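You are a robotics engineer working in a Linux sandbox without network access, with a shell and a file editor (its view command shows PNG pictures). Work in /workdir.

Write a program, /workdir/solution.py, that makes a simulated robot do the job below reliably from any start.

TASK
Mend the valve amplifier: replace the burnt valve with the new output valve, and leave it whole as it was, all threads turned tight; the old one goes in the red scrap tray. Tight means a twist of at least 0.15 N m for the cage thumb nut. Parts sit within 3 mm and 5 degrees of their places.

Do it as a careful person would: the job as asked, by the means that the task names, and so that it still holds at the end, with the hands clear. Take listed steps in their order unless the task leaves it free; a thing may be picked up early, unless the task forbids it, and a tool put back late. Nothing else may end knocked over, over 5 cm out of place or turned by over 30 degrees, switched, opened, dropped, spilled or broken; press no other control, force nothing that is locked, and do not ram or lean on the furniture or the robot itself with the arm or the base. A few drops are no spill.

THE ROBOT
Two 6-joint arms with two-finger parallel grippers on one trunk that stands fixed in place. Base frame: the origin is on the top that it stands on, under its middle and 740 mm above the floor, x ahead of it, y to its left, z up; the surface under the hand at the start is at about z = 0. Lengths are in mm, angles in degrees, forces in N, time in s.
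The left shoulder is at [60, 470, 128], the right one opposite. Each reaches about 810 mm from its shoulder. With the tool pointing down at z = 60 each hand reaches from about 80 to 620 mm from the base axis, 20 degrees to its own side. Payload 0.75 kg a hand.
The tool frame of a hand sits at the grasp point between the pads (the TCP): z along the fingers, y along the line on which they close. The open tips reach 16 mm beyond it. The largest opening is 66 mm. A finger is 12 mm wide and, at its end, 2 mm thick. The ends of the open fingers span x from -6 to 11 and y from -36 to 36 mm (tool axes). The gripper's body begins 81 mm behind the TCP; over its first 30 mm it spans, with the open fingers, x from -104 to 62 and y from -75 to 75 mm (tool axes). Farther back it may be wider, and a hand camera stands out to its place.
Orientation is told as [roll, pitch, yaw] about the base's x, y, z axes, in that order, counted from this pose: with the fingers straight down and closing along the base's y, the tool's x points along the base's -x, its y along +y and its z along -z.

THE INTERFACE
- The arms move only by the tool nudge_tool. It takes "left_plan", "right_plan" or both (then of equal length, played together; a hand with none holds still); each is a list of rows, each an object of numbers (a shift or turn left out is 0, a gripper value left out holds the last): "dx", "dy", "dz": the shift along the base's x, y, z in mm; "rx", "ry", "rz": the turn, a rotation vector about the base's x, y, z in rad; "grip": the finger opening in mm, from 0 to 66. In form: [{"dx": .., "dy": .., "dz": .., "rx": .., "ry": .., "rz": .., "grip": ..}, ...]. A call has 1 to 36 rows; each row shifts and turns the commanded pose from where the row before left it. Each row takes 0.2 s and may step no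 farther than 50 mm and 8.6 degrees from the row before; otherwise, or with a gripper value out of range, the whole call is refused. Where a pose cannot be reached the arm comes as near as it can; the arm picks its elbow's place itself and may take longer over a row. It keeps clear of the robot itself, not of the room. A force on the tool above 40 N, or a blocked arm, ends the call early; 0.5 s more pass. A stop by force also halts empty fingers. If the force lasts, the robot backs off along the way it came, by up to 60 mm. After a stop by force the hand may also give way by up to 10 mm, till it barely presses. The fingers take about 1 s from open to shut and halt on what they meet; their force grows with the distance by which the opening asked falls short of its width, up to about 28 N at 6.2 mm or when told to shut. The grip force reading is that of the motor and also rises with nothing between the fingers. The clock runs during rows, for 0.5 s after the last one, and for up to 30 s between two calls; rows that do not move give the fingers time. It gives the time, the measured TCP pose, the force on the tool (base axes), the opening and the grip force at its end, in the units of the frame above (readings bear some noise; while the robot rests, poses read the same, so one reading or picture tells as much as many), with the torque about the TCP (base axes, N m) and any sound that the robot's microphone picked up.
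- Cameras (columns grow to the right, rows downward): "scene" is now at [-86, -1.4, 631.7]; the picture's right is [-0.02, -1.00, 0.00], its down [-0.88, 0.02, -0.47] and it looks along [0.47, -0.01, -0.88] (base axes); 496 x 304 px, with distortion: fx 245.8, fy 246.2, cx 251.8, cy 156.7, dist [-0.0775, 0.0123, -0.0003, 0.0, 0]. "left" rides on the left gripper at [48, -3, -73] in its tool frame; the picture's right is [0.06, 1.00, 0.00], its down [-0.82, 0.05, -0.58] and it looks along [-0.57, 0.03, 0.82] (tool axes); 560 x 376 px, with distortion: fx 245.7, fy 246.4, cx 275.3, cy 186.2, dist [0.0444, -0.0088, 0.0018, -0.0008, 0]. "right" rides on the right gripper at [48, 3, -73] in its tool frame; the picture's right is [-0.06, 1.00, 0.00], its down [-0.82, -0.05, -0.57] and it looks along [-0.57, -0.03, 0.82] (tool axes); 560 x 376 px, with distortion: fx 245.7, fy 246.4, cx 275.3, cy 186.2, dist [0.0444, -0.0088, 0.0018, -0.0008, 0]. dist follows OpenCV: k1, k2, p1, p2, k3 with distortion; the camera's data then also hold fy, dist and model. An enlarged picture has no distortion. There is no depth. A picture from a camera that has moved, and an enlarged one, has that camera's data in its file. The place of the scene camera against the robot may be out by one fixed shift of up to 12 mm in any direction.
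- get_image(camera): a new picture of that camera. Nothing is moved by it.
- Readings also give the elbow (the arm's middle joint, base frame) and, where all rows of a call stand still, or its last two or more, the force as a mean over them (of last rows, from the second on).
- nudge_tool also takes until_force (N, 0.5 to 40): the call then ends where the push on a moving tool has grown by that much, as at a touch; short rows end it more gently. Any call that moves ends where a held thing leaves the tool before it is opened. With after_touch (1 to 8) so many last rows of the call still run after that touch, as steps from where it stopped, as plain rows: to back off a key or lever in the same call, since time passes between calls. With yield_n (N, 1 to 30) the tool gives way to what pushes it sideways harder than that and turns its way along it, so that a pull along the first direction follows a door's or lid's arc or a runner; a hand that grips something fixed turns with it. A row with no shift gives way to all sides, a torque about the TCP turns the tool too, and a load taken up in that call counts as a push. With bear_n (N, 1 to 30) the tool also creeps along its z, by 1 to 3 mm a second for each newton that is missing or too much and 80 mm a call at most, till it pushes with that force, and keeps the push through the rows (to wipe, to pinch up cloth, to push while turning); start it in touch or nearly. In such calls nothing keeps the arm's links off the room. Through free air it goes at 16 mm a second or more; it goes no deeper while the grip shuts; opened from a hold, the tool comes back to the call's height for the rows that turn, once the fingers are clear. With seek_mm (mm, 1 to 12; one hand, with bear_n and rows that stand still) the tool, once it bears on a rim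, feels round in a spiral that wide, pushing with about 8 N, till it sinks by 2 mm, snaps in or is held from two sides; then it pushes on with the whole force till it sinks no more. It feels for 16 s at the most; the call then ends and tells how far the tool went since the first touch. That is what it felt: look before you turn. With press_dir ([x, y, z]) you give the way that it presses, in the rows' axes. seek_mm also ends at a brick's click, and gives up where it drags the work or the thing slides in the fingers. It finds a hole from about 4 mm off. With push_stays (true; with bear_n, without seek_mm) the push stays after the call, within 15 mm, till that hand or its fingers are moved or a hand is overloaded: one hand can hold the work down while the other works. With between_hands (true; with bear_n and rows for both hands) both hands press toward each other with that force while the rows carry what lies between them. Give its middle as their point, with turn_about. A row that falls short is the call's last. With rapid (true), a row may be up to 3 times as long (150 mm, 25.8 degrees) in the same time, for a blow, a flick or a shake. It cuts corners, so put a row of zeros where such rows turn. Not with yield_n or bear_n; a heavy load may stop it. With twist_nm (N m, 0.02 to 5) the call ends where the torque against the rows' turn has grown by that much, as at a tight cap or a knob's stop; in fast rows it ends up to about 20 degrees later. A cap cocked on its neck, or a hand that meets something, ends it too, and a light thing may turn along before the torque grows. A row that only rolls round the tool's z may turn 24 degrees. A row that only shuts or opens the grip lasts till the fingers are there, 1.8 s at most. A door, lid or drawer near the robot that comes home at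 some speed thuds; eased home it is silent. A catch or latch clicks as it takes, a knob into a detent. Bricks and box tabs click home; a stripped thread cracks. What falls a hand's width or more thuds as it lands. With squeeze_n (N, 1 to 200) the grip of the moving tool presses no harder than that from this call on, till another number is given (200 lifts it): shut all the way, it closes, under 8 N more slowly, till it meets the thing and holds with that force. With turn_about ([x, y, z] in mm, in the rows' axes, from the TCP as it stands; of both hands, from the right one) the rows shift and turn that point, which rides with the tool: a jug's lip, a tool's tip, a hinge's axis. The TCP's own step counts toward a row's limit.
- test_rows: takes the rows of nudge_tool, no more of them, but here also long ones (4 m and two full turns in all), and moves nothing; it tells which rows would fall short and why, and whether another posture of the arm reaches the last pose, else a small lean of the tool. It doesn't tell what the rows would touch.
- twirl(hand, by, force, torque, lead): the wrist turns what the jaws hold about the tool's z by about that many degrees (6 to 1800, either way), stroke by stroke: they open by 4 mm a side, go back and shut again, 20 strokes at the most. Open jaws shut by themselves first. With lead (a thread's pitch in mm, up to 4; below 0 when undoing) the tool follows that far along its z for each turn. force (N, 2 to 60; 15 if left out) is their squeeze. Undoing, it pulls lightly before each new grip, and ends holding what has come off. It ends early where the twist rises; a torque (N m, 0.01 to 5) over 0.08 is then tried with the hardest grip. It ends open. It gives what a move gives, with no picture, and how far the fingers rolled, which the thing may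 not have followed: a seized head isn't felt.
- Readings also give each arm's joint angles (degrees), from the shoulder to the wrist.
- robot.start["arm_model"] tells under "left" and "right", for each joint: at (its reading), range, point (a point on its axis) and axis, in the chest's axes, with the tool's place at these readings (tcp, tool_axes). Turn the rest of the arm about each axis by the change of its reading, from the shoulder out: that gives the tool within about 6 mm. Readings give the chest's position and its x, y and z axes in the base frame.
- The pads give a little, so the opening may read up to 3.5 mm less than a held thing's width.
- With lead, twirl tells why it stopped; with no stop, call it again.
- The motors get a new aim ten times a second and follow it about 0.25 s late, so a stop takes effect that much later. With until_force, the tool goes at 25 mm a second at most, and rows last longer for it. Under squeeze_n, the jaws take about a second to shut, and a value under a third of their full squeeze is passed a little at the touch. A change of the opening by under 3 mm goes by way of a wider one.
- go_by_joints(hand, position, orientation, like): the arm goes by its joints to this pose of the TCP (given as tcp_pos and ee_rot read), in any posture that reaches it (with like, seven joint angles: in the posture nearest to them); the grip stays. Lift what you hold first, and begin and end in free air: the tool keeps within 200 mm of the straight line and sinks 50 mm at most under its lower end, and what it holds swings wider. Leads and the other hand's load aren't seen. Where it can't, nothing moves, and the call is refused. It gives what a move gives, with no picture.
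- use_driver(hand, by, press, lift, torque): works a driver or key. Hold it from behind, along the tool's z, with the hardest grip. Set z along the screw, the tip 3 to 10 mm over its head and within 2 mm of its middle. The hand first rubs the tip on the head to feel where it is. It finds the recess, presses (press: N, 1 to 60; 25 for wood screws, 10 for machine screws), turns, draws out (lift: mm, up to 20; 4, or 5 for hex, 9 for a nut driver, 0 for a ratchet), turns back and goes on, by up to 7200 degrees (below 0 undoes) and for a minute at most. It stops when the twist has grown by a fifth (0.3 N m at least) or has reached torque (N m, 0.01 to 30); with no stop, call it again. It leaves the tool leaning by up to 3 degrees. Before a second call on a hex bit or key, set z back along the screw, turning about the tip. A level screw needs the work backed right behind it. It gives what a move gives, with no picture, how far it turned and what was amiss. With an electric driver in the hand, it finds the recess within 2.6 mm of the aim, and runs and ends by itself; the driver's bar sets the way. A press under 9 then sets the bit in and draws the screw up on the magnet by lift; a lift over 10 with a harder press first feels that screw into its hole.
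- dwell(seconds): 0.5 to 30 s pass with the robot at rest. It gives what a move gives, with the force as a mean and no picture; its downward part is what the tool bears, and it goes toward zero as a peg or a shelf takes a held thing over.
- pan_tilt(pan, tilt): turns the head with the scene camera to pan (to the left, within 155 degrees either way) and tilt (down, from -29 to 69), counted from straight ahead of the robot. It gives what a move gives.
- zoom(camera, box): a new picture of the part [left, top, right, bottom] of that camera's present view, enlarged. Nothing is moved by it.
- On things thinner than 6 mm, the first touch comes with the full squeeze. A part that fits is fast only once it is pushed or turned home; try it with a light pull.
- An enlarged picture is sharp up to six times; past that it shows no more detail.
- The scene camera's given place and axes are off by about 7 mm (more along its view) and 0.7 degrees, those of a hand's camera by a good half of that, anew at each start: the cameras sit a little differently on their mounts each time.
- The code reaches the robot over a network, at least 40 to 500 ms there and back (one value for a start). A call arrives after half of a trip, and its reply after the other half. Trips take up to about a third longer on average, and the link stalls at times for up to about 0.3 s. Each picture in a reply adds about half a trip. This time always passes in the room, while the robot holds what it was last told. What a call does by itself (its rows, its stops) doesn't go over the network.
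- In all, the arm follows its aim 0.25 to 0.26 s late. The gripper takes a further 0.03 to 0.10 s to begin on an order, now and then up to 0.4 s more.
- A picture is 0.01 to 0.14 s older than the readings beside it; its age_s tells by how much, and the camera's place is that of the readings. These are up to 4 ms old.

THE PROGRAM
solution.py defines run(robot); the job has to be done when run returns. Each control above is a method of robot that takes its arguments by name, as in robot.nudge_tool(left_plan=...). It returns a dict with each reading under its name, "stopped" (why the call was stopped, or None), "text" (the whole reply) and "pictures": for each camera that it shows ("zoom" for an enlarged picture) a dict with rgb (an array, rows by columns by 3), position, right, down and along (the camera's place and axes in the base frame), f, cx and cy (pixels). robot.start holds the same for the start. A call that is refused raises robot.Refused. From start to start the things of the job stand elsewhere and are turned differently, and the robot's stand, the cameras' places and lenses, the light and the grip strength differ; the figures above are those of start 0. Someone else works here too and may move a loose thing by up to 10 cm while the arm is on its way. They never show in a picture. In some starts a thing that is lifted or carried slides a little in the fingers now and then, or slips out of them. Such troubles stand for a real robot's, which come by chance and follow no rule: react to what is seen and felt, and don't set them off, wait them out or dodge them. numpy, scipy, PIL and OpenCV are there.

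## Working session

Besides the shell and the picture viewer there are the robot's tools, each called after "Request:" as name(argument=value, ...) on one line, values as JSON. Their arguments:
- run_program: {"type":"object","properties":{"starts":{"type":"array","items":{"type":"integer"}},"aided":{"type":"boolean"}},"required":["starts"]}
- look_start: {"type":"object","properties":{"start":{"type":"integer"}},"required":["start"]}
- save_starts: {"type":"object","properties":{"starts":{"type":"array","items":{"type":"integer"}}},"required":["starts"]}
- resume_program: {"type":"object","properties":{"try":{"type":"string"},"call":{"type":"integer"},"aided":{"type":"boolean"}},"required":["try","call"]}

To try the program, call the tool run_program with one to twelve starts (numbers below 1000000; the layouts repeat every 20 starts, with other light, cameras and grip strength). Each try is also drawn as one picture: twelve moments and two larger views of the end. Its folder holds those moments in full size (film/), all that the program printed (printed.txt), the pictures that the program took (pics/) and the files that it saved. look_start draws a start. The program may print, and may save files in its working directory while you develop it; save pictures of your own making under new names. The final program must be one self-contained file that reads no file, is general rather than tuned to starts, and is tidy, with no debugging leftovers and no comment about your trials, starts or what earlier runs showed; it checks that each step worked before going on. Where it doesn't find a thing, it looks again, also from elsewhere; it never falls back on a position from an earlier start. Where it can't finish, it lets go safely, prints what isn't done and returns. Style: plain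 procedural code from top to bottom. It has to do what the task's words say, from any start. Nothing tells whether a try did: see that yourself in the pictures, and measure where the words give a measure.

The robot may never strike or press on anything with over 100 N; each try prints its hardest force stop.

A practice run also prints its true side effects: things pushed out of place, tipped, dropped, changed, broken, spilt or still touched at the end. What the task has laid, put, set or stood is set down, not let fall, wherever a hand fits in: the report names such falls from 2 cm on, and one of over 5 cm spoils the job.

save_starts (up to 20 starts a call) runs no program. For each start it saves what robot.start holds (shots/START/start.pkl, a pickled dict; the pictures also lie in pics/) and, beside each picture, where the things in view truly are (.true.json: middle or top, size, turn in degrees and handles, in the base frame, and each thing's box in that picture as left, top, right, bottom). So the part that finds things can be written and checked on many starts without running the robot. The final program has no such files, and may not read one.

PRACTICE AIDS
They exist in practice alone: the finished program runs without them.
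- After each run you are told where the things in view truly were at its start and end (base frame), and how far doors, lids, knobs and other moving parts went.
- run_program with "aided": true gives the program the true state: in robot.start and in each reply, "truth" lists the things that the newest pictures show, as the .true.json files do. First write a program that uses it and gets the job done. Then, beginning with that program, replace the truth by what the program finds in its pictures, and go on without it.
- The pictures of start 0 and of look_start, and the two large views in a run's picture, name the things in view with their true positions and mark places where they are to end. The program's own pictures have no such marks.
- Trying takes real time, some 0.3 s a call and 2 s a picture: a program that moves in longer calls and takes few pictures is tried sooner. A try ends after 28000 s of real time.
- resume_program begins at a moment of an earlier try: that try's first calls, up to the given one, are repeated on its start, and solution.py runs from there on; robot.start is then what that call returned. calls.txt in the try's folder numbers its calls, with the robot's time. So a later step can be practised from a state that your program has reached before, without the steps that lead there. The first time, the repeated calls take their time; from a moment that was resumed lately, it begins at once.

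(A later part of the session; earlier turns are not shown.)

```bash
cd /workdir; cat dev/p3_move.py dev/p4_see.py
```

```text
# ---------------------------------------------------------------- moving the soft arms

GIVE = 1 / np.array([43, 265, 227, 10, 37, 10.4])               # of each joint, in rad for a N m
FRICTION = np.array([.26, .45, .42, .1, .1, .3]) * DEG          # how far a joint trails its aim
ARM_WEIGHT = np.array([0, 9, 9, 0, 0, 0])                       # what the motors leave uncarried, in N at the tool
TOO_FINE = np.array([.02, .06, .08, .1, .1, .15]) * DEG         # turns that are not worth trying
MOST_SAG = 2.5 * DEG
ROLL = np.eye(6)[5]


def aims_for(hand, Q, way=0., push=0.):
    """What to command for the joints to stop at Q, having turned that way, while the tool pushes down."""
    axes, points, T = chain(hand, Q)
    lever = np.cross(axes, T[:, None, :3, 3] - points)[..., 2] / 1000
    load = kind(S[hand]['held'])['weight'] if S[hand]['held'] else 0
    return Q + S[hand]['sag'] + FRICTION * way + GIVE * lever * (ARM_WEIGHT + load - push)


def rows_of(hand, plan):
    """Rows for a plan, which is a list of (joint angles, opening or None), each with the aim that it leads to."""
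    rows, last = [], S[hand]['aim']
    for aim, opening in plan:
        step = between(*chain(hand, [last, aim])[2])
        most = 23.5 if np.array_equal(aim[:5], last[:5]) else 8.2
        n = int(1 + max(np.linalg.norm(step[:3]) / 47, np.linalg.norm(step[3:]) / DEG / most))
        aims = [last + (aim - last) * k / n for k in range(n)] + [aim]
        poses = chain(hand, aims)[2]
        for k in range(n):
            row = dict(zip(('dx', 'dy', 'dz', 'rx', 'ry', 'rz'), between(poses[k], poses[k + 1]).round(7).tolist()))
            rows.append((row if opening is None else dict(row, grip=float(opening)), aims[k + 1]))
        last = aim
    return rows


def play(plans, **options):
    """Plays the plans of one hand or of both, and checks that nothing was hit or lost."""
    rows = {hand: rows_of(hand, plan) for hand, plan in plans.items()}
    n = max(map(len, rows.values()))
    for k in range(0, n, 36):
        parts = {hand: (r + [({'dx': 0.}, r[-1][1])] * (n - len(r)))[k:k + 36] for hand, r in rows.items()}
        reply = call('nudge_tool', **{h + '_plan': [row for row, _ in part] for h, part in parts.items()}, **options)
        trouble = reply['stopped'] or 'out of reach' in reply['text'] and 'a pose is out of reach'
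        for hand, part in parts.items():
            S[hand]['aim'] = aims_for(hand, S[hand]['q'])[0] if trouble else part[-1][1]
        for hand in plans:
            name = S[hand]['held']
            if name and gap(hand) < 0.6 * kind(name)['width']:
                S['at'][name], S[hand]['held'] = tool(hand) @ S[hand]['hold'], None
                S['lost'].add(name)
                raise Missed(f'the {name} slipped out of the fingers')
        if trouble:
            raise Missed(trouble)
    return reply


def set_grip(hand, opening, **options):
    return play({hand: [(S[hand]['aim'], opening)]}, **options)


def relax(hand, push=0.):
    """Takes the aim back to where the arm is, so that it no longer presses on what it touches."""
    play({hand: [(aims_for(hand, S[hand]['q'], push=push)[0], None)]})


def follow(hand, Q, opening=None, push=None):
    """Goes through the joint angles Q, a row for each. Without a push the way is free, and the arm's sag is learnt."""
    H = S[hand]
    way = np.clip(np.diff(np.vstack([H['q'], Q]), axis=0) / TOO_FINE * 2, -1, 1) * (abs(Q - H['q']) > TOO_FINE).any(0)
    aims = aims_for(hand, Q, way, (push or 0) * np.linspace(0, 1, len(Q) + 1)[1:, None])
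    play({hand: [(aim, opening) for aim in aims] + [(aims[-1], None)]})
    if push is None:
        gain = np.array([.35, .5, .3, .2, .15, .2]) * abs(way[-1])
        H['sag'] = np.clip(H['sag'] + gain * np.clip(Q[-1] - H['q'], -.5 * DEG, .5 * DEG), -MOST_SAG, MOST_SAG)


def move(hand, T, pace=8., opening=None, push=None):
    """Moves the tool straight to T, by so many mm a row."""
    start, Q = tool(hand), [S[hand]['q']]
    step = between(start, T)
    n = int(1 + max(np.linalg.norm(step[:3]) / pace, np.linalg.norm(step[3:]) / DEG / 4))
    for k in range(1, n + 1):
        Q.append(solve(hand, shifted(start, step * k / n), Q[-1]))
        if Q[-1] is None:
            raise Missed(f'the {hand} hand cannot reach')
    follow(hand, np.array(Q[1:]), opening, push)


def stray(hand, T):
    """How far the fingertips, or the tips of what they hold, are from their places for T. Height counts little."""
    H = S[hand]
    P = put(H['hold'], kind(H['held'])['tips']) if H['held'] else [(0, 20, 10), (0, -20, 10)]
    return np.linalg.norm((put(tool(hand), P) - put(T, P)) * [1, 1, 0.2], axis=1).max()


def settle(hand, T, within=0.6, tries=6):
    """Brings the tool to T exactly."""
    for _ in range(tries):
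        if stray(hand, T) < within:
            break
        move(hand, T)
    dbg('settled', hand, _, stray(hand, T), between(tool(hand), T) * [1, 1, 1, 57, 57, 57])


def touch_down(hand, T, heights):
    """Lowers the tool to these heights over T in turn, till it is held up. Tells how far above T it is."""
    for height in heights:
        move(hand, raised(T, height), 2, push=0)
        if tool(hand)[2, 3] - T[2, 3] - height > 5:
            break
    dbg('touched', hand, height, between(tool(hand), T) * [1, 1, 1, 57, 57, 57], S['now'][hand + '_force'])
    return tool(hand)[2, 3] - T[2, 3]


# ---------------------------------------------------------------- keeping clear of things

BODY_BOXES = ((-30, 30, -75, 75, -111, -81), (-104, -30, -25, 25, -140, -81), (36, 62, -21, 21, -120, -60),
              (-32, 32, -32, 32, -230, -111))
EASY_RANGE = np.array([(-170, 170), (-100, 66), (33, 152), (-70, 70), (25, 120), (-163, 163)]) * DEG
FULL_RANGE = np.array([(-174, 174), (-103, 69), (18, 160), (-80, 80), (15, 125), (-173, 173)]) * DEG
BODY_POINTS = np.vstack([lattice(*[np.linspace(a, b, 2 + (b - a) // 32) for a, b in zip(box[0::2], box[1::2])])
                         for box in BODY_BOXES])
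FINGER_POINTS = np.vstack([FINGER_HULL] + [line(FINGER_HULL[a], FINGER_HULL[b], 4)[:, :3]
                                           for a, b in ((1, 3), (0, 7), (2, 4), (2, 6), (4, 5), (1, 6))])


def obstacles(hand, ignore):
    """Rows of (pose, box, rounding): the amplifier, the robot's trunk and shoulders, the other hand, loose things."""
    amp, base = np.eye(4), inv(S['amp'])
    found = [(amp, box, 0) for box in AMP_BOXES + (KNOBS,)]
    found += [(amp, (0, 0, y, y, DECK, 128), 16) for y in (-VALVE_Y, VALVE_Y)]
    found += [(amp, (0, 0, y, y, DECK, 63), 3) for y in (-STUD_Y, STUD_Y)]
    found += [(base, (0, 0, 0, 0, 0, 30), 55), (base, (-12, 12, -12, 12, 0, 95), 27),
              (base @ frame((10, 0, 0), turn((0, -0.2, 0))), (0, 0, 0, 0, 0, 700), 29)]
    found += [(base, (20, 60, y, y, -100, 60), 95) for y in (-470, 470)]
    found += [(tool(OTHER[hand]), box, 0) for box in BODY_BOXES + ((-20, 20, -45, 45, -81, 16),)]
    for name, T in S['at'].items():
        if name not in ignore and name not in S['lost']:
            found += [(T, box, kind(name)['rounding']) for box in kind(name)['boxes']]
    return found


def room(P, blocks):
    """How far each of the points P is from the nearest obstacle, or from what else stands on the table."""
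    nearest = clutter_distance(P)
    for T, box, rounding in blocks:
        Q = put(inv(T), P)
        d = np.maximum(np.array(box[0::2]) - Q, Q - np.array(box[1::2]))
        nearest = np.minimum(nearest, np.linalg.norm(np.maximum(d, 0), axis=-1) + np.minimum(d.max(-1), 0) - rounding)
    return nearest


def clearance(hand, Q, opening, ignore=(), carried=np.zeros((0, 3)), floor=0.):
    """For rows of joint angles: the least room round the gripper, the forearm and the carried points."""
    _, joints, T = true_chain(hand, Q)
    finger, blocks = FINGER_POINTS + [0, opening / 2, 0], obstacles(hand, ignore)
    P = np.vstack([finger, finger * [1, -1, 1], BODY_POINTS, carried]) @ T[:, :3, :3].transpose(0, 2, 1)
    forearm = joints[:, 4, None] + np.linspace(0, 1, 8)[:, None] * (joints[:, 2] - joints[:, 4])[:, None]
    P += T[:, None, :3, 3]
    return np.min([room(P, blocks).min(1), P[..., 2].min(1) - floor, room(forearm, blocks).min(1) - 40], 0)


def posture(hand, T, limits=EASY_RANGE):
    """Joint angles within the limits that bring the tool to T; or None."""
    arm, q = S[hand]['model'], np.array([0, 15, 75, 0, 90, 0]) * DEG
    out, was = put(S['amp'] @ T, (0, 0, -200)) - arm['point'][1], reading(hand, q)[:3, 3] - arm['point'][1]
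    if not 230 < np.linalg.norm(out) < 615:
        return None
    q[0] = arm['axis'][0, 2] * wrap((np.arctan2(out[1], out[0]) - np.arctan2(was[1], was[0])) / DEG) * DEG
    axes, _, now = (part[0] for part in true_chain(hand, q))
    q[5] = np.arctan2(axes[5] @ np.cross(now[:3, 1], T[:3, 1]), now[:3, 1] @ T[:3, 1])
    q = solve(hand, T, q)
    if q is None:
        return None
    q[5] = wrap(q[5] / DEG) * DEG
    return q if (np.clip(q, *limits.T) == q).all() else None


def fits_at(hand, poses, opening, ignore=(), margin=4.):
    """Whether the hand reaches all these poses and has that much room there. Only the table may be nearer."""
    Q = []
    for T in poses:
        Q.append(posture(hand, T))
        if Q[-1] is None or abs(Q[-1][5] - Q[0][5]) > 2:
            return False
        if clearance(hand, Q[-1], opening, ignore, floor=1 - margin)[0] < margin:
            return False
    return True


def eased(hand, stops, pace):
    """Joint angles, row by row, that lead gently from stop to stop."""
    Q = []
    for a, b in zip(stops, stops[1:]):
        far = np.linalg.norm(between(*chain(hand, [a, b])[2])[:3])
        t = np.linspace(0, 1, int(2 + 1.5 * max(far / pace, np.abs(b - a).max() / DEG / 7)))[1:, None]
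        Q.append(a + (b - a) * t * t * (3 - 2 * t))
    return np.vstack(Q)


def way_points(hand, goal, top):
    """Joint angles for places round the two ends of a way and round its middle, up to well over the height top."""
    found = []
    for q, wide in ((S[hand]['q'], 70), (goal, 70), ((S[hand]['q'] + goal) / 2, 140)):
        T = true_chain(hand, q)[2][0]
        heights = np.r_[np.arange(top - 60, T[2, 3], -60), top + np.array([0, 35, 80, 140])]
        found += [solve(hand, frame(T[:3, 3] * [1, 1, 0] + shift, T[:3, :3]), q)
                  for shift in lattice(span(wide, 70), span(wide, 70), heights)]
    return [q for q in found if q is not None and (np.clip(q, *FULL_RANGE.T) == q).all()]


def clear_way(hand, goal, opening, margin):
    """The stops of a short way to the joint angles goal that keeps that margin, but for its tight ends; or None."""
    H = S[hand]
    carried = put(H['hold'], kind(H['held'])['hull']) if H['held'] else np.zeros((0, 3))
    stops = np.array([H['q'], goal])
    ends, at_ends = true_chain(hand, stops)[2][:, :3, 3], clearance(hand, stops, opening, carried=carried)

    def is_clear(Q):
        far = np.linalg.norm(true_chain(hand, Q)[2][:, None, :3, 3] - ends, axis=2)
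        return clearance(hand, Q, opening, carried=carried) > np.minimum((at_ends + 0.2 * far).min(1) - 2, margin)

    if not is_clear(eased(hand, stops, 18)).all():
        more = np.array(way_points(hand, goal, ends[:, 2].max()) + [goal])
        stops = np.vstack([stops, more[is_clear(more)]])
    places = np.c_[true_chain(hand, stops)[2][:, :3, 3], 60 * stops]
    cost, checked = 30 + np.linalg.norm(places[:, None] - places, axis=2), set()
    for _ in range(1500):
        onward, way = dijkstra(cost, indices=1, return_predecessors=True)[1], [0]
        if onward[0] < 0:
            break
        while way[-1] != 1:
            way.append(onward[way[-1]])
        for a, b in zip(way, way[1:]):
            if (a, b) not in checked and not is_clear(eased(hand, stops[[a, b]], 18)).all():
                cost[a, b] = cost[b, a] = np.inf
                break
            checked.add((a, b))
        else:
            dbg('travel', hand, _, places[way[1:], :3].round().tolist(), 'ends', at_ends, margin)
            return stops[way]
    return None


def travel(hand, T, opening=None):
    """Goes to T by a short way that is clear."""
    goal = posture(hand, T, FULL_RANGE)
    if goal is None:
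        raise Missed(f'the {hand} hand cannot reach')
    for margin in (14, 3):
        stops = clear_way(hand, goal, max(gap(hand), opening or 0), margin)
        if stops is not None:
            return follow(hand, eased(hand, stops, 20 if S[hand]['held'] else 32), opening)
    raise Missed(f'the {hand} hand finds no clear way')
# ---------------------------------------------------------------- finding things

CELL = 4.
TABLE = lattice(np.arange(-440, 300, CELL), span(700, CELL), 0).reshape(185, -1, 3)
AMP_HULLS = [corners(box) for box in AMP_BOXES + (KNOBS,)]
AMP_HULLS += [KINDS['valve']['hull'] + (0, y, 57) for y in (-VALVE_Y, VALVE_Y)]


def scene_view():
    """A picture of the scene camera, placed in the amplifier's frame."""
    return placed(make_view(call('get_image', camera='scene')['pictures']['scene']), S['scene_fix'])


def enlarged(view, point, radius, hand=None):
    """A new picture of the part of the view that lies within the radius of the point."""
    size = np.array(view['hidden'].shape[::-1])
    half = size / size[1] * min(view['f'][1] * radius / np.linalg.norm(point - view['T'][:3, 3]), size[1] / 2)
    middle = np.clip(project(view, point), half, size - half)
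    reply = call('zoom', camera=hand or 'scene', box=np.r_[middle - half, middle + half].tolist())
    return dict(make_view(reply['pictures']['zoom']), T=view['T'])


def spot_amp():
    """Sets the amplifier's frame from the scene camera. Tells whether the amplifier is there."""
    view, T0 = scene_view(), inv(S['amp']) @ frame((250, 0, 0))
    doubt = spread(10, (1, 1, 4))
    steps = lattice(span(196, 7), span(280, 7), 0, 0, 0, span(24, 6) * DEG)
    for _, x in best_steps(view, amp_shape, T0, steps, T0[:3, 3], (20, 20, 1, 1, 1, .3), 4):
        T = fit([view], amp_shape, shifted(T0, x), doubt, reaches=(3, 2, 2))['T']
        close = enlarged(view, put(T, (50, 0, 70)), 125)
        found = fit([close], amp_shape, T, doubt)
        dbg_fit('amp', [close], amp_shape, found)
        if found['score'] > 0.5:
            level = frame(found['T'][:3, 3] * [1, 1, 0], turn(UP * yaw_of(found['T']) * DEG))
            dbg('amp moved by', level[:3, 3], yaw_of(level))
            S['amp'], S['scene_fix'] = S['amp'] @ level, inv(found['T']) @ S['scene_fix']
            S['at'] = {name: T if mounted(name) else inv(level) @ T for name, T in S['at'].items()}
            for hand in SIDE:
                S[hand]['cov'][6:12, 6:12] += spread(1.5, 0.15)
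            return True
    return False


def find_amp():
    for pan, tilt in ((0, 62), (0, 56), (18, 62), (-18, 62)):
        call('pan_tilt', pan=pan, tilt=tilt)
        if spot_amp():
            return
    raise Missed('the amplifier is not to be seen')


def tints(view):
    """Maps of the picture's colours. The table's own colour is the commonest one round the amplifier."""
< truncated lines 307-309 >
...hue = np.dstack([np.log(r / g), np.log(b / g), np.log(g)])
    uv = project(view, lattice(np.arange(-180, 120, 12), span(420, 12), 0))
    seen = in_sight(view, uv)
    off = hue - np.median(sample(hue, uv[seen] if seen.any() else uv), 0)
    table = (np.hypot(off[..., 0], off[..., 1]) < 0.13) & (off[..., 2] > -0.9) & (off[..., 2] < 0.6)
    red, glare = (r > 2 * g) & (r > 2 * b) & (g < 1.3 * b), (r > 245) & (g > 215) & (g > b + 30)
    return dict(table=table, tray=red, nut=(g > 1.55 * b) & (r > g) & (r < 1.65 * g) | glare, valve=~(table | red),
                dark=~red & (off[..., 2] < -0.6), cage=~table & (off[..., 2] < -0.5))


def disc(cells):
    return cv2.getStructuringElement(cv2.MORPH_ELLIPSE, (cells, cells))


def from_shoulders(P, hands=SIDE):
    """How far the points are from the nearest of the arms' upright axes."""
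    base = put(S['amp'], P)
    return np.min([np.linalg.norm((base - S[hand]['model']['point'][0])[..., :2], axis=-1) for hand in hands], 0)


def from_above(view, image, z):
    """The image as a map of the level z, and where that map is known."""
    uv = project(view, TABLE + z * UP)
    known = in_sight(view, uv)
    return sample(image.astype(np.float32), uv) * known, known


def without_known(view, but=(), more=AMP_HULLS):
    view = dict(view)
    for P in [put(T, kind(name)['hull']) for name, T in S['at'].items() if name not in S['lost'].union(but)] + more:
        hide(view, P, 3)
    return view


def map_table(view):
    """Notes how far each place on the table is from things that have no model here, and from the table's edge.
    Whatever stands farther back than the amplifier, like its leaflet, is taken to be tall."""
    free = from_above(view, tints(view)['table'] | without_known(view)['hidden'], 0)[0] > 0.5
    free = cv2.morphologyEx(free.astype(np.uint8), cv2.MORPH_CLOSE, np.ones((3, 3)))
    behind_amp = from_above(view, without_known(view, S['at'])['hidden'], 0)[0] > 0.5
    low = (free * ~behind_amp | (TABLE[..., 0] < 150)).astype(np.uint8)
    S['clutter'] = [cv2.distanceTransform(np.pad(free, 1), cv2.DIST_L2, 3)[1:-1, 1:-1] * CELL,
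                    cv2.distanceTransform(low, cv2.DIST_L2, 3) * CELL]
    dbg_map(np.hstack(S['clutter']))


def clutter_distance(P):
    """How far the points are from the low things on the table, and from the tall ones, which lean back."""
    if S['clutter'] is None:
        return np.full(P.shape[:-1], 1e3)
    found = []
    for distance, slope, top in zip(S['clutter'], (0, 0.25), (25, 280)):
        cell = np.round((P[..., :2] - P[..., 2:] * [slope, 0] - TABLE[0, 0, :2]) / CELL).astype(int)
        cell = np.clip(cell, 0, np.array(TABLE.shape[:2]) - 1)
        found.append(np.maximum(distance[cell[..., 0], cell[..., 1]], P[..., 2] - top))
    return np.minimum(*found)


def related(name):
    """The thing, with what it may lie in or hold."""
    return [name] + ['tray'] * (name == 'burnt valve' or name in S['lost']) + ['burnt valve'] * (name == 'tray')


def in_tray(point):
    return 'tray' in S['at'] and (np.abs(put(inv(S['at']['tray']), point)) < [45, 70, 40]).all()


def spot_under(name, point):
    """The place under the point on which a thing would rest: the deck, the tray's floor or the table."""
    if -36 < point[0] < 132 and abs(point[1]) < 150 and point[2] > DECK:
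        return np.r_[point[:2], DECK]
    return np.r_[point[:2], 4 * (name != 'tray' and in_tray(point * [1, 1, 0]))]


def likely_spots(view, name):
    """Places on the table and on the amplifier's deck where the colours suggest the thing, the likeliest first."""
    size, cue = np.ptp(kind(name)['hull'], axis=0).mean() / CELL, name.split()[-1]
    colours, base, spots = tints(view), put(S['amp'], TABLE), []
    round_about = cv2.GaussianBlur(from_above(view, colours['table'], 0)[0], (0, 0), 1.3 * size)
    possible = (from_shoulders(TABLE) > 130) & (np.hypot(base[..., 0], base[..., 1]) > 55) & (base[..., 0] > -85)
    possible &= round_about > 0.1
    on_deck = (TABLE[..., 0] > -36) & (TABLE[..., 0] < 132) & (np.abs(TABLE[..., 1]) < 150)
    was, roam = (S['at'][name][:2, 3], 300 if name in S['lost'] else 150) if name in S['at'] else ((-80, 0), 500)
    near = np.exp(-((TABLE[..., :2] - was) ** 2).sum(2) / roam ** 2)
    for level, allowed in ((0, possible & ~on_deck & (TABLE[..., 0] < 230)), (DECK, on_deck)):
        image = colours['dark' if level and cue == 'valve' else cue]
        seen = from_above(without_known(view, related(name), AMP_HULLS[bool(level):]), image,
                          level + 0.7 * middle_of(name)[2])[0]
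        if cue == 'valve':
            seen = seen * (cv2.dilate(cv2.morphologyEx(seen, cv2.MORPH_OPEN, disc(12)), disc(5)) < 0.5)
        if cue == 'tray':
            seen = cv2.morphologyEx(seen, cv2.MORPH_CLOSE, disc(15))
        merit = cv2.GaussianBlur(seen, (0, 0), size / 3) - 1.5 * cv2.GaussianBlur(seen, (0, 0), size)
        merit = merit * (merit > 0.06) * allowed
        for _ in range(10):
            best = np.unravel_index(merit.argmax(), merit.shape)
            if merit[best] > 0:
                spots.append((merit[best] * near[best], spot_under(name, TABLE[best] + (level + 1) * UP)))
            merit[np.linalg.norm(TABLE - TABLE[best], axis=2) < max(45, 3 * size)] = 0
    return [spot for _, spot in sorted(spots, key=lambda s: -s[0])]


def lying(name, spot, R):
    """Pose of a thing that is turned by R and rests on a level surface, with its middle over the spot."""
    return frame(spot - (R @ middle_of(name)) * [1, 1, 0] - (kind(name)['hull'] @ R[2]).min() * UP, R)


def resting(name, spot, tilt=0., azimuth=0.):
    return lying(name, spot, turn(UP * azimuth * DEG) @ turn((0, tilt * DEG, 0)))


def tilt_of(T):
    return np.degrees(np.arccos(np.clip(T[2, 2], -1, 1)))


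def lean_of(T):
    return 180 - tilt_of(T)


def doubt_for(name, T, mm, degrees):
    """A spread of poses, in which a round thing keeps its turn about its own axis."""
    keep = np.eye(6)
    keep[3:, 3:] -= is_round(name) * np.outer(T[:3, 2], T[:3, 2])
    return keep @ spread(np.array(mm), degrees) @ keep


def looks_like(view, name, T):
    """Whether the colours at this pose are those of the thing."""
    middle = np.broadcast_to(middle_of(name), kind(name)['hull'].shape)
    uv = project(view, put(T, np.vstack([middle + k * (kind(name)['hull'] - middle) for k in (.3, .6, .8)])))
    uv = uv[in_sight(view, uv)]
    return len(uv) > 5 and sample(tints(view)[name.split()[-1]].astype(np.float32), uv).mean() > 0.3


def tumbled_poses(view, spot):
    """The poses near the spot, at any tilt, in which the cage's lid, rim and ears best match what is dark."""
    def small(image):
        return cv2.GaussianBlur(cv2.resize(image, None, fx=1 / 3, fy=1 / 3, interpolation=cv2.INTER_AREA), (0, 0), 1)

    def match(place, R):
        T = lying('cage', place, R)
        uv, middle = project(view, put(T, CAGE_SOLIDS)), put(T, middle_of('cage'))
        corner, size = uv.min((0, 1)) - 20, np.ptp(uv, axis=(0, 1))[::-1].astype(int) + 40
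        model = np.zeros(np.minimum(size, view['hidden'].shape), np.float32)
        for part in (uv - corner).round().astype(np.int32):
            cv2.fillConvexPoly(model, cv2.convexHull(part), 1)
        model = small(model) - cv2.GaussianBlur(small(model), (0, 0), 3.5)
        _, merit, _, at = cv2.minMaxLoc(cv2.matchTemplate(dark, model / (np.linalg.norm(model) + 1), cv2.TM_CCORR))
        pixels = project(view, middle + np.eye(3)[:2]) - project(view, middle)
        shift = np.linalg.lstsq(pixels.T, 3 * (np.array(at) - 30) - corner, rcond=None)[0]
        return merit * (np.linalg.norm(shift) < 130), place + np.r_[shift, 0], R

    shoulders = [put(inv(S['amp']), hoops((125, 0), (90, 60)) + (60, y, 0)) for y in (-470, 470)]
    hidden = without_known(view, ['cage'], AMP_HULLS[1:] + shoulders)['hidden']
    dark = np.pad(small((tints(view)['cage'] & ~hidden).astype(np.float32)), 30)
    turns = Rot.from_euler('ZXY', lattice(range(-90, 90, 12), span(36, 12), range(-180, 180, 15)), degrees=True)
    found = [match(spot, R) for R in turns.as_matrix()]
    for n, step in ((30, 6), (10, 3), (5, 2)):
        found = [max((match(place, turn(v * DEG) @ R) for v in lattice(*[span(step, step)] * 3)), key=lambda f: f[0])
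                 for _, place, R in sorted(found, key=lambda f: -f[0])[:n]]
    return [lying('cage', place, R) for _, place, R in found]


def recognise(view, name, spot, reach, fine):
    """The best fit of the thing, in any way that it can rest, within that reach of the spot."""
    def best_of(poses, reaches):
        return max((fit([view], shape, T, doubt_for(name, T, (4, 4, 1), (.4, .4, 8)), put(T, middle_of(name)), reaches)
                    for T in poses), key=lambda f: f['score'])

    shape, maps, fits = kind(name)['shape'], edge_maps(view), []
    for tilt in kind(name)['tilts']:
        turns = not is_round(name) or tilt % 180 > 0
        steps = lattice(span(reach, fine), span(reach, fine), 0, 0, 0, span(10 * turns, 10) * DEG)
        found = []
        for azimuth in range(-90, 270 if tilt else 90, 30) if turns else (0,):
            T = resting(name, spot, tilt, azimuth)
            found += [(merit, shifted(T, x, spot)) for merit, x in best_steps(view, shape, T, steps, spot, 6, 2, maps)]
        best = best_of([T for _, T in sorted(found, key=lambda f: -f[0])[:3]], (8, 5, 3, 2, 2))
        if name == 'cage' and best['score'] < 0.78:
            poses = tumbled_poses(view, spot) + [frame(-far * view['T'][:3, 2]) @ best['T'] for far in (0, 12)]
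            best = max((best_fit(view, name, T, spread(8, 5), put(T, middle_of(name)), [np.zeros(6)]) for T in poses),
                       key=lambda f: f['score'] * min(f['count'], 180))
        elif 0.3 < best['score'] < 0.55:
            best = best_of([frame(shift) @ best['T'] for shift in lattice(span(1, 1), span(1, 1), 0)], (3, 2, 2))
        fits.append(best)
    return max(fits, key=lambda f: f['count'] * (f['score'] - 0.4))


def search(view, name, hand=None):
    """Looks for the thing in the view: where it was, and wherever else it seems to be."""
    size = np.linalg.norm(np.ptp(kind(name)['hull'], axis=0))
    spots = likely_spots(view, name)[:6] + [SEATS.get(name, np.eye(4))[:3, 3]] * (name in S['lost'])
    if name in S['at']:
        spots.insert(name in S['lost'], spot_under(name, put(S['at'][name], middle_of(name))))
    (least, enough, fewest), best = (0.55, 0.72, 120) if name == 'cage' else (0.43, 0.5, 40), dict(score=0, T=None)
    for spot in spots:
        close = enlarged(view, spot + middle_of(name) / 2, 0.45 * size + 45, hand)
        rays = (lattice(*map(range, close['hidden'].shape))[:, ::-1] - close['c']) / close['f']
        uv = project(view, put(view['T'], np.c_[rays, np.ones(len(rays))]))
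        close['hidden'] = ~in_sight(view, uv, -99).reshape(close['hidden'].shape)
        close = without_known(close, related(name), AMP_HULLS[-2:])
        found = recognise(close, name, spot, 14 + size / 5, 1.5 + size / 120)
        dbg_fit(f'{name} at {spot}', [close], kind(name)['shape'], found)
        if found['score'] > max(best['score'], least) and found['count'] > fewest:
            best = found if looks_like(close, name, found['T']) else best
        if best['score'] > enough:
            break
    if best['T'] is not None:
        S['at'][name] = best['T']
        S['lost'].discard(name)
    return best['T'] is not None


def best_fit(view, name, T, doubt, pivot, starts):
    """The best fit of the thing from these steps off T. The cage also fits fairly well when it is off by a slot."""
    def best_of(steps):
        return max((fit([view], kind(name)['shape'], T, doubt, pivot, (6, 4, 3, 2, 2), x) for x in steps),
                   key=lambda f: f['score'])

    found = best_of(starts)
    while name == 'cage':
        slot = np.r_[SLOT_PITCH * found['T'][:3, 1], 0, 0, 0]
        other = best_of([found['x'] + slot, found['x'] - slot])
        if other['score'] < found['score'] + 0.02:
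            break
        found = other
    return found


def sight(hand, view, name, reach=0.):
    """Tells whether the thing is before the hand, and corrects its pose if it lies loose."""
    T, shape, view = S['at'][name], kind(name)['shape'], placed(view, tool(hand))
    middle, starts, trust = put(T, middle_of(name)), [np.zeros(6)], kind(name)['trust']
    if reach:
        turns = span(0 if is_round(name) and tilt_of(T) < 20 else 4, 2) * DEG
        steps = lattice(span(reach, 1.5), span(reach, 1.5), span(4, 4) * trust, 0, 0, turns)
        starts += [x for _, x in best_steps(view, shape, T, steps, middle, (5, 5, 20, 1, 1, 1), 3)]
    doubt = doubt_for(name, T, (8, 8, 3 * trust + lean_of(tool(hand)) / 25), (1, 1, 6))
    found = best_fit(view, name, T, doubt, middle, starts)
    dbg_fit('sight ' + name, [view], shape, found)
    if found['score'] < 0.38 or found['count'] < 20:
        return False
    if not mounted(name):
        S['at'][name] = found['T']
    return True


def check_hold(hand, view):
    """Measures how the held thing sits between the fingers."""
    H = S[hand]
    name, T, starts = H['held'], H['hold'], [np.zeros(6)]
    shape, pad, trust = kind(name)['shape'], np.array(kind(name)['pad'], float), kind(name)['trust']
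    doubt = doubt_for(name, T, (3, 0.5, 4 * trust), (1, 8 * trust, 1))
    found = best_fit(view, name, T, doubt, pad, starts)
    if found['score'] < 0.7:
        steps = lattice(span(9, 1), 0, np.arange(-6, 17, 1.5) * trust, 0, span(24, 2) * DEG * trust, 0)
        starts += [x for _, x in best_steps(view, shape, T, steps, pad, (3, 3, 4, 1, .1, 1), 4)]
        found = best_fit(view, name, T, doubt, pad, starts)
    dbg_fit('hold ' + name, [view], shape, found)
    if found['score'] > 0.35 + 0.1 * trust:
        H['hold'] = found['T']


def find_stripe(view, T):
    """The pose T of a valve, turned about its axis so that it has its white stripe where the view shows it; or None."""
    a, eye = np.arange(360) * DEG, put(inv(T), view['T'][:3, 3])
    normal = np.c_[-np.cos(a), -np.sin(a), 0 * a]
    uv = project(view, put(T, 16.2 * normal[:, None] + np.linspace(19, 29, 6)[:, None] * UP))
    facing = (normal @ eye - 16.2 > 0.25 * (np.hypot(eye[0], eye[1]) - 16.2)) & in_sight(view, uv).all(1)
    bright = np.median(sample(view['rgb'].astype(np.float32).mean(2), uv), 1) + 10
    inner, before, after = (np.mean([np.roll(bright, k) for k in ks], 0)
                            for ks in (range(-6, 7), range(10, 16), range(-15, -9)))
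    merit = np.where(facing, inner / np.maximum(before, after), 0)
    best = merit.argmax()
    dbg('stripe', best, merit[best], inner[best], facing.sum())
    if merit[best] < 1.6:
        return None
    weight = np.maximum(np.roll(bright, 11 - best)[:23] - (before[best] + after[best] + inner[best]) / 3, 0)
    return T @ frame(R=turn(UP * (best + weight @ np.arange(-11, 12) / weight.sum()) * DEG))
```

```bash
cd /workdir; sed -n 1,430p dev/p5_job.py
```

```text
# ---------------------------------------------------------------- looking round

def holder_of(name):
    return next((hand for hand in SIDE if S[hand]['held'] == name), None)


def nearer_first(T):
    return sorted(SIDE, key=lambda hand: from_shoulders(T[:3, 3], [hand]))


def stand_by(hand):
    """Takes an empty hand out to its side, where it hides nothing."""
    T = inv(S['amp']) @ upright((270, 340 * SIDE[hand], 260), -60 * SIDE[hand])
    if not S[hand]['held'] and np.linalg.norm(between(tool(hand), T)[:3]) > 30:
        travel(hand, T)


def look_closer(name):
    """Looks for a thing with the hands' cameras, from one place after the other."""
    for (x, y, yaw), hand in itertools.product(((-60, 260, -100), (60, 260, -60), (-130, 220, -90)), SIDE):
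        T = upright((x, y * SIDE[hand], 200), yaw * SIDE[hand])
        if not S[hand]['held'] and fits_at(hand, [T], 66, margin=20):
            travel(hand, T, 66)
            view = look(hand)
            take_bearing(hand, view)
            found = search(placed(view, tool(hand)), name, hand)
            stand_by(hand)
            if found:
                return
    raise Missed(f'the {name} is nowhere to be seen')


def survey(*needed):
    """Looks where the loose things are now, and what is free on the table. The needed things have to be found."""
    for hand in SIDE:
        stand_by(hand)
    view = scene_view()
    loose = [name for name in dict.fromkeys([*S['at'], *needed]) if not mounted(name) and not holder_of(name)]
    unseen = [name for name in sorted(loose, key=lambda name: name in S['lost']) if not search(view, name)]
    map_table(view)
    for name in needed:
        if name in unseen:
            look_closer(name)
            map_table(view)
    dbg('survey', {n: pose_str(S['at'][n]) for n in loose if n not in unseen}, 'unseen', unseen)


# ---------------------------------------------------------------- picking up and setting down

def grasp(name, azimuth, pitch=0.):
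    """Pose of the tool in the thing's frame: it closes across the thing's axis and leans about that line."""
    R = turn(UP * azimuth * DEG) @ turn((0, pitch * DEG, 0)) @ FINGERS_DOWN
    return frame(kind(name)['grip'] * UP, R) @ frame(-np.array(kind(name)['pad']))


def grasps(name, T):
    """Ways to take hold of the thing that rests at T, the upright ones first. The new valve is best taken with its
    stripe toward the camera, and the other things across the row of valves."""
    leans = sorted(span(50, 10), key=abs)
    if not is_round(name):
        return [grasp(name, azimuth, lean) for lean in leans[:7] for azimuth in (-90, 90)]
    if tilt_of(T) > 135:
        return [frame(-7 * UP) @ grasp(name, azimuth, pitch) for pitch in (180, 160, 140, 135)
                for azimuth in range(0, 360, 20)]
    if tilt_of(T) > 20:
        up = np.degrees(np.arctan2(T[2, 1], T[2, 0]))
        return [frame(-lower * UP) @ grasp(name, up + 90 - 90 * s, s * (tilt_of(T) + lean))
                for lower in ((0, 13, 26) if name.endswith('valve') else (0,))
                for lean in sorted(span(50, 5), key=abs) for s in (1, -1)]
    own, (best, weight) = -yaw_of(T) * name.endswith('nut'), (0, 3) if name == 'new valve' else (90, 20)
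    ways = sorted(lattice(range(-180, 180, 15), leans[:9]), key=lambda w: abs(abs(w[0]) - best) + weight * abs(w[1]))
    return [grasp(name, own + azimuth, lean) for azimuth, lean in ways]


def backed(T, mm):
    return T @ frame((0, 0, -mm))


def can_pick(hand, name, T, margin=4.):
    """Whether the hand has room to take the thing with its tool at T, and has not missed it twice that way."""
    misses = sum(h == hand and np.linalg.norm(between(T, M) * POSE_WEIGHTS) < 20 for h, M in S['misses'])
    poses = [T, backed(T, kind(name)['depth']), raised(T, 45)]
    return misses < 2 and fits_at(hand, poses, kind(name)['wide'], [name], margin)


def pick(hand, name, G):
    """Comes near the thing, makes sure of its place, and takes hold of it."""
    H, K = S[hand], kind(name)
    S['misses'].append((hand, S['at'][name] @ G))
    stand_by(OTHER[hand])
    far = backed(S['at'][name] @ G, K['depth'] + 30)
    travel(hand, far if fits_at(hand, [far], K['wide'], margin=8) else backed(far, -30), K['wide'])
    for reach in (18, 0):
        view = look(hand)
        if not take_bearing(hand, view) and mounted(name):
            raise Missed('the amplifier is not where it was')
        if not sight(hand, view, name, reach):
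            raise Missed(f'the {name} is not where it was')
        settle(hand, backed(S['at'][name] @ G, K['depth']), 1.5 if reach else 0.7)
    move(hand, S['at'][name] @ G, 6)
    settle(hand, S['at'][name] @ G, 1.2, 2)
    set_grip(hand, 0, squeeze_n=200)
    show(hand, 'shut')
    if abs(gap(hand) - K['width']) > 2.5:
        set_grip(hand, K['wide'])
        move(hand, backed(tool(hand), K['depth']))
        raise Missed(f'the fingers did not get the {name}')
    S['misses'].pop()
    H['held'], H['hold'] = name, inv(tool(hand)) @ S['at'].pop(name)
    H['hold'][1, 3] -= put(H['hold'], K['grip'] * UP)[1]


def lift(hand):
    """Lifts what the hand has gripped out of whatever holds it lightly, and looks how it hangs."""
    here = tool(hand)
    for pull in (3, 7, 11, 16, 22):
        move(hand, raised(here, 5), 2, push=-pull)
        show(hand, 'pull')
        if tool(hand)[2, 3] > here[2, 3] + 5:
            move(hand, raised(here, 18), 5)
            return check_hold(hand, look(hand))
    name = S[hand]['held']
    let_go(hand, SEATS[name] if np.linalg.norm(between(here @ S[hand]['hold'], SEATS[name])[:3]) < 4 else None)
    raise Missed(f'the {name} does not come away')


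def let_go(hand, T=None):
    """Opens the fingers and draws them back. T is where the thing now is, if that is known exactly."""
    H = S[hand]
    relax(hand, 2)
    name, H['held'], here = H['held'], None, tool(hand)
    S['at'][name] = here @ H['hold'] if T is None else T
    set_grip(hand, kind(name)['wide'])
    move(hand, backed(here, kind(name)['depth'] + 5), 7)


def over(hand, T, height):
    """Pose of the tool that has the held thing so high over the pose T."""
    return raised(T @ inv(S[hand]['hold']), height)


def line_up(hand, T, height, within):
    """Brings the held thing exactly over the pose T, as the hand's camera shows the two."""
    for _ in range(3):
        view = look(hand)
        if not take_bearing(hand, view) and within < 1:
            raise Missed('the amplifier is not where it was')
        check_hold(hand, view)
        miss = stray(hand, over(hand, T, height))
        settle(hand, over(hand, T, height), within)
        if miss < within + 1:
            break


def aside(T, k, step):
    """The k-th pose on a spiral round T, for a part that does not go in at once."""
    return shifted(T, np.r_[step * np.sqrt(k) * np.array([np.cos(2.4 * k), np.sin(2.4 * k)]), 0, 0, 0, 0])


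PARKING = {'left nut': (-30, 200, 0), 'right nut': (-30, -200, 0), 'cage': (60, 320, 0),
           'new valve': (-110, 0, 0), 'burnt valve': (-100, -120, 0)}


def free_spots(hand, name, tilt):
    """Places on the table that the hand reaches with ease and that have room for the thing; those that are roomy and
    near its parking place first."""
    spots = TABLE[::4, ::4].reshape(-1, 3)
    x, y, _ = put(S['amp'], spots).T
    spots = spots[(from_shoulders(spots) > 250) & (from_shoulders(spots, [hand]) < 570) & (x > -20)
                  & ((x > 70) | (y * SIDE[hand] > 60))]
    foot = kind(name)['hull'][::2] * [1, 1, 0] + 10 * UP
    space = room(spots[:, None] + foot, obstacles(hand, [name])).min(1) - (20 < tilt < 135) * middle_of(name)[2]
    found = []
    for k in np.argsort(np.linalg.norm(spots - PARKING[name], axis=1) - 2 * np.minimum(space, 50)):
        if space[k] > 18 and all(np.linalg.norm(spots[k] - spot) > 20 + len(found) for spot in found):
            found.append(spots[k])
    return found


def can_raise(name, T):
    """Whether a hand can take the thing that lies at T from far enough toward its top to stand it up."""
    return any(can_pick(hand, name, T @ G) for G in grasps(name, T) if lean_of(G) < tilt_of(T) - 35 for hand in SIDE)


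def place_for(hand, name, T, G, tilt, spots, suits=lambda there: True):
    """A pose with that tilt at which the hand can set down the thing that is at T and gripped by G; or None."""
    turns, K = [np.eye(4)], kind(name)
    if is_round(name):
        spin = frame(R=turn(UP * -np.arctan2(G[1, 2], G[0, 2])))
        turns = [resting(name, np.zeros(3), tilt, yaw) @ spin for yaw in range(0, 360, 30)]
        turns.sort(key=lambda R: np.linalg.norm(between(T, R)[3:]))
    if put(turns[0] @ G, BODY_POINTS)[:, 2].min() < 4:
        return None
    for spot, R in itertools.product(spots, turns):
        there = frame(spot) @ R @ G
        if fits_at(hand, [there, raised(there, 40), backed(there, K['depth'] + 5)], K['wide'], [name], 12):
            if suits(frame(spot) @ R):
                return frame(spot) @ R
    return None


def set_down(hand, T):
    travel(hand, over(hand, T, 20))
    line_up(hand, T, 12, 2)
    touch_down(hand, over(hand, T, 0), (-2, -5, -8))
    let_go(hand)


def park(hand):
    """Sets the held thing down on a free place of the table, upright if the hand can."""
    name, hold = S[hand]['held'], S[hand]['hold']
    for tilt in kind(name)['set_downs']:
        T = place_for(hand, name, tool(hand) @ hold, inv(hold), tilt, free_spots(hand, name, tilt))
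        if T is not None:
            return set_down(hand, T)
    raise Missed(f'there is no room for the {name}')


def rearrange(name):
    """Takes a thing that rests badly to a free place, and stands it up there. If one grip does not allow that, it is
    laid so that the next one does. Where there is no other way, the fingers may brush past something."""
    T = S['at'][name]
    for margin, tilt in itertools.product((4, 0, -4), kind(name)['set_downs']):
        def lean(way):
            return round(max(lean_of(T @ way[1]), abs(lean_of(way[1]) - tilt) - 12 * (tilt == 0)))

        spots = {hand: free_spots(hand, name, tilt)[:25] for hand in SIDE}
        ways = [(hand, G) for G in grasps(name, T) for hand in nearer_first(T)]
        ways.sort(key=lambda way: round(lean(way) - put(way[1], kind(name)['pad'])[2] - 0.25))
        ways = ((hand, G) for hand, G in ways if lean((hand, G)) < 52 and can_pick(hand, name, T @ G, margin))
        for hand, G in itertools.islice(ways, 16):
            place = place_for(hand, name, T, G, tilt, spots[hand], lambda there: tilt < 20 or can_raise(name, there))
            if place is not None:
                dbg('rearrange', name, hand, margin, pose_str(T), 'tool', pose_str(T @ G), 'to', tilt, pose_str(place), pose_str(place @ G))
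                pick(hand, name, G)
                lift(hand)
                return set_down(hand, place)
    raise Missed(f'the {name} is out of reach')


def reach_for_cage(hand, G, opening):
    """Brings the tool just short of the pose G in the cage's frame, as the hand's camera shows the cage."""
    stand_by(OTHER[hand])
    travel(hand, backed(S['at']['cage'] @ G, 50), opening)
    view = look(hand)
    take_bearing(hand, view)
    sight(hand, view, 'cage', 12)
    settle(hand, backed(S['at']['cage'] @ G, 25), 2)
    return S['at']['cage'] @ G


def cage_room(poses):
    """The least room round the cage at each of these poses. A nut just gives way to it."""
    P = np.array([put(T, KINDS['cage']['hull']) for T in poses])
    return room(P, obstacles('left', ['cage', 'left nut', 'right nut'])).min(1)


def tipped(T, P, degrees):
    """The pose P of the tool, after its fingertips have tipped the lying cage at T over its rim by that much."""
    tip, pivot = put(P, FINGERTIPS), put(T, (27, 0, 0)) * [1, 1, 0]
    return frame(pivot + turn(-T[:3, 1] * [1, 1, 0] * degrees * DEG) @ (tip - pivot) - tip) @ P


def way_to_tip(T):
    """A hand that can tip up the cage that lies at T, and its tool's pose in the cage's frame; or None."""
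    standing = T @ frame((27, 0, -27), turn((0, -90 * DEG, 0)))
    if abs(tilt_of(T) - 90) > 10 or T[2, 3] > 38 or cage_room([standing])[0] < 2:
        return None
    for lean, side, hand in itertools.product((35, 25, 45, 15, 5), (0, 180), nearer_first(T)):
        G = frame((-27, 0, 10), turn((0, -(90 + lean) * DEG, 0))) @ upright(np.zeros(3), side) @ frame(-FINGERTIPS)
        last = tipped(T, T @ G, 75)
        if fits_at(hand, [T @ G, backed(T @ G, 50), last, backed(last, 40)], 40, ['cage']):
            return hand, G
    return None


def tip_up_cage(hand, G):
    """Stands the cage up from its side: the fingertips press on it near its rim, and draw that down to the table."""
    first = reach_for_cage(hand, G, 40)
    settle(hand, raised(first, 12), 2)
    touch_down(hand, first, (4, 0))
    for _ in range(20):
        if put(tool(hand), FINGERTIPS)[2] > 18:
            move(hand, tipped(S['at']['cage'], tool(hand), 3), push=6)
            show(hand, 'tipping')
    move(hand, backed(tool(hand), 40), 5, push=0)


def drag_cage(T):
    """Pinches an ear of the cage, and draws it to where it lies flat and can be tipped up."""
    pinches = [(hand, frame((-9, y, 1), turn(UP * lean * DEG) @ turn((0, -90 * DEG, 0))) @ upright(np.zeros(3), side))
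               for lean in sorted(span(45, 15), key=abs) for y in (114, -114) for side in (90, -90) for hand in SIDE]
    pinches = [(hand, G) for hand, G in pinches if fits_at(hand, [T @ G, backed(T @ G, 50)], 26, ['cage'])]
    middle, tight = put(T, middle_of('cage')), min(cage_room([T])[0], 0) - 4
    flat = resting('cage', middle * [1, 1, 0], 90, yaw_of(T))
    steps = lattice(span(210, 30), span(210, 30), 0, 0, 0, span(120, 30) * DEG) if pinches else []
    for step in sorted(steps, key=lambda step: np.linalg.norm(step * POSE_WEIGHTS)):
        way = [raised(shifted(T, k * step, middle), 4) for k in np.linspace(0, 1, 13)] + [shifted(flat, step, middle)]
        if cage_room(way[-1:])[0] < 15 or cage_room(way).min() < tight or not way_to_tip(way[-1]):
            continue
        for hand, G in pinches:
            if fits_at(hand, [P @ G for P in way[1::2]] + [backed(way[-1] @ G, 40)], 26, ['cage']):
                dbg('drag', hand, pose_str(T @ G), step)
                move(hand, reach_for_cage(hand, G, 26), 5)
                set_grip(hand, 0, squeeze_n=200)
                show(hand, 'pinched')
                for P in way[:-1:3] + way[-1:]:
                    move(hand, P @ G, 4, push=0)
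                    show(hand, 'dragged')
                set_grip(hand, 26)
                return move(hand, backed(tool(hand), 40))
    raise Missed('the cage lies out of reach')


def topple_cage(T):
    """Pushes the cage from its lid over on to its side, the way that has more room."""
    def on_side(s):
        return T @ frame((123 * s, 0, 69), turn((0, -90 * s * DEG, 0)))

    for s in sorted((1, -1), key=lambda s: -cage_room([on_side(s)])[0]):
        for lean, side, hand in itertools.product((0, 20, -20, 40, -40), (90, -90), nearer_first(T)):
            G = frame((-45 * s, 0, 0), turn(((180 + lean) * DEG, 0, 0))) @ upright(np.zeros(3), side)
            push = frame(T[:3, 0] * [1, 1, 0] * 80 * s)
            if fits_at(hand, [T @ G, backed(T @ G, 50), push @ T @ G, backed(push @ T @ G, 50)], 3, ['cage']):
                dbg('topple', hand, pose_str(T @ G), s)
                move(hand, reach_for_cage(hand, G, 3), 5)
                move(hand, push @ tool(hand), 3, push=0)
                return move(hand, backed(tool(hand), 50))
    raise Missed('the cage lies out of reach')


def right_cage():
    """Takes one step toward standing up a cage that has tumbled."""
    T = S['at']['cage'] = S['at']['cage'] @ frame(R=turn(UP * np.pi * (S['at']['cage'][2, 0] > 0)))
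    way = way_to_tip(T)
    dbg('right cage', pose_str(T), tilt_of(T), way and way[0], tr('valve cage'))
    if way:
        tip_up_cage(*way)
    elif tilt_of(T) > 150:
        topple_cage(T)
    else:
        drag_cage(T)
    S['lost'].add('cage')


def take(name, hands, suits):
    """Picks the thing up by a grip that suits what comes next, after setting it down anew if need be.
    Gives the hand that holds it."""
    for _ in range(5):
        if holder_of(name):
            return holder_of(name)
        survey(name)
        if name != 'new valve' or tilt_of(S['at'][name]) < 20 and turn_to_stripe(name):
            for G, hand in itertools.product(grasps(name, S['at'][name]), hands):
                if suits(hand, G) and can_pick(hand, name, S['at'][name] @ G):
                    dbg('take', name, hand, pose_str(S['at'][name] @ G))
                    pick(hand, name, G)
                    lift(hand)
                    return hand
        if name == 'cage' and tilt_of(S['at'][name]) > 35:
            right_cage()
        else:
            rearrange(name)
    raise Missed(f'there is no good grip on the {name}')


# ---------------------------------------------------------------- the thumb nuts

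STROKE, STROKES_A_TURN, THREAD = 44., 8.6, 6.


def nut_pose(hand, height=0.):
    """Pose of the tool for its nut on the stud, or so high over it. The fingers have room there for a stroke."""
    nut = raised(SEATS[hand + ' nut'], np.clip(S[hand]['nut_height'], 0, THREAD) + height)
    return nut @ grasp('nut', -90 * SIDE[hand])


def strokes(hands, way, n):
    """Each hand turns its nut by n strokes, loose for way 1 and tight for way -1, and ends holding it."""
    plans, middles = {}, {}
    for hand in hands:
        middles[hand] = q = solve(hand, nut_pose(hand), S[hand]['q'])
        aim, half = aims_for(hand, q)[0], ROLL * way * SIDE[hand] * STROKE / 2 * DEG
        here = np.r_[aim[:5], S[hand]['q'][5]]
        plans[hand] = [(here, None)]
        for _ in range(n):
            plans[hand] += [(here, 29)] + [(aim - half, None)] * 2 + [(aim - half, 0)] + [(aim + half, None)] * 2
            here = aim + half
    play(plans)
    for hand, q in middles.items():
        show(hand, f"strokes {S[hand]['nut_height']:.1f}")
        if abs(gap(hand) - KINDS['nut']['width']) > 2.5:
            raise Missed(f'the fingers did not get the {hand} nut')
        S[hand]['sag'][1:3] += 0.3 * np.clip(q - S[hand]['q'], -.3 * DEG, .3 * DEG)[1:3]
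        S[hand]['nut_height'] += way * n / STROKES_A_TURN


def comes_free(hand):
    """Pulls lightly on the nut in the fingers, and tells whether it rose."""
    here = tool(hand)
    move(hand, raised(here, 4), 2, push=-7)
    show(hand, 'pulled')
    if tool(hand)[2, 3] > here[2, 3] + 4:
        return True
    move(hand, here, push=0)
    return False


def go_to_nut(hand):
    travel(hand, nut_pose(hand, 60), 29)
    for height in (26, 24):
        if not take_bearing(hand, look(hand)) and height == 26:
            raise Missed('the amplifier is not where it was')
        settle(hand, nut_pose(hand, height))
    move(hand, nut_pose(hand), 6)
    settle(hand, nut_pose(hand), 1, 2)


def leave_nut(hand):
    set_grip(hand, 29)
    move(hand, nut_pose(hand, 30))


def undo_nuts():
    """Both hands turn their nuts nearly off; then one after the other takes its nut away."""
    for hand in SIDE:
        if S[hand]['held']:
            park(hand)
    hands = [hand for hand in SIDE if mounted(hand + ' nut')]
    for hand in hands:
```

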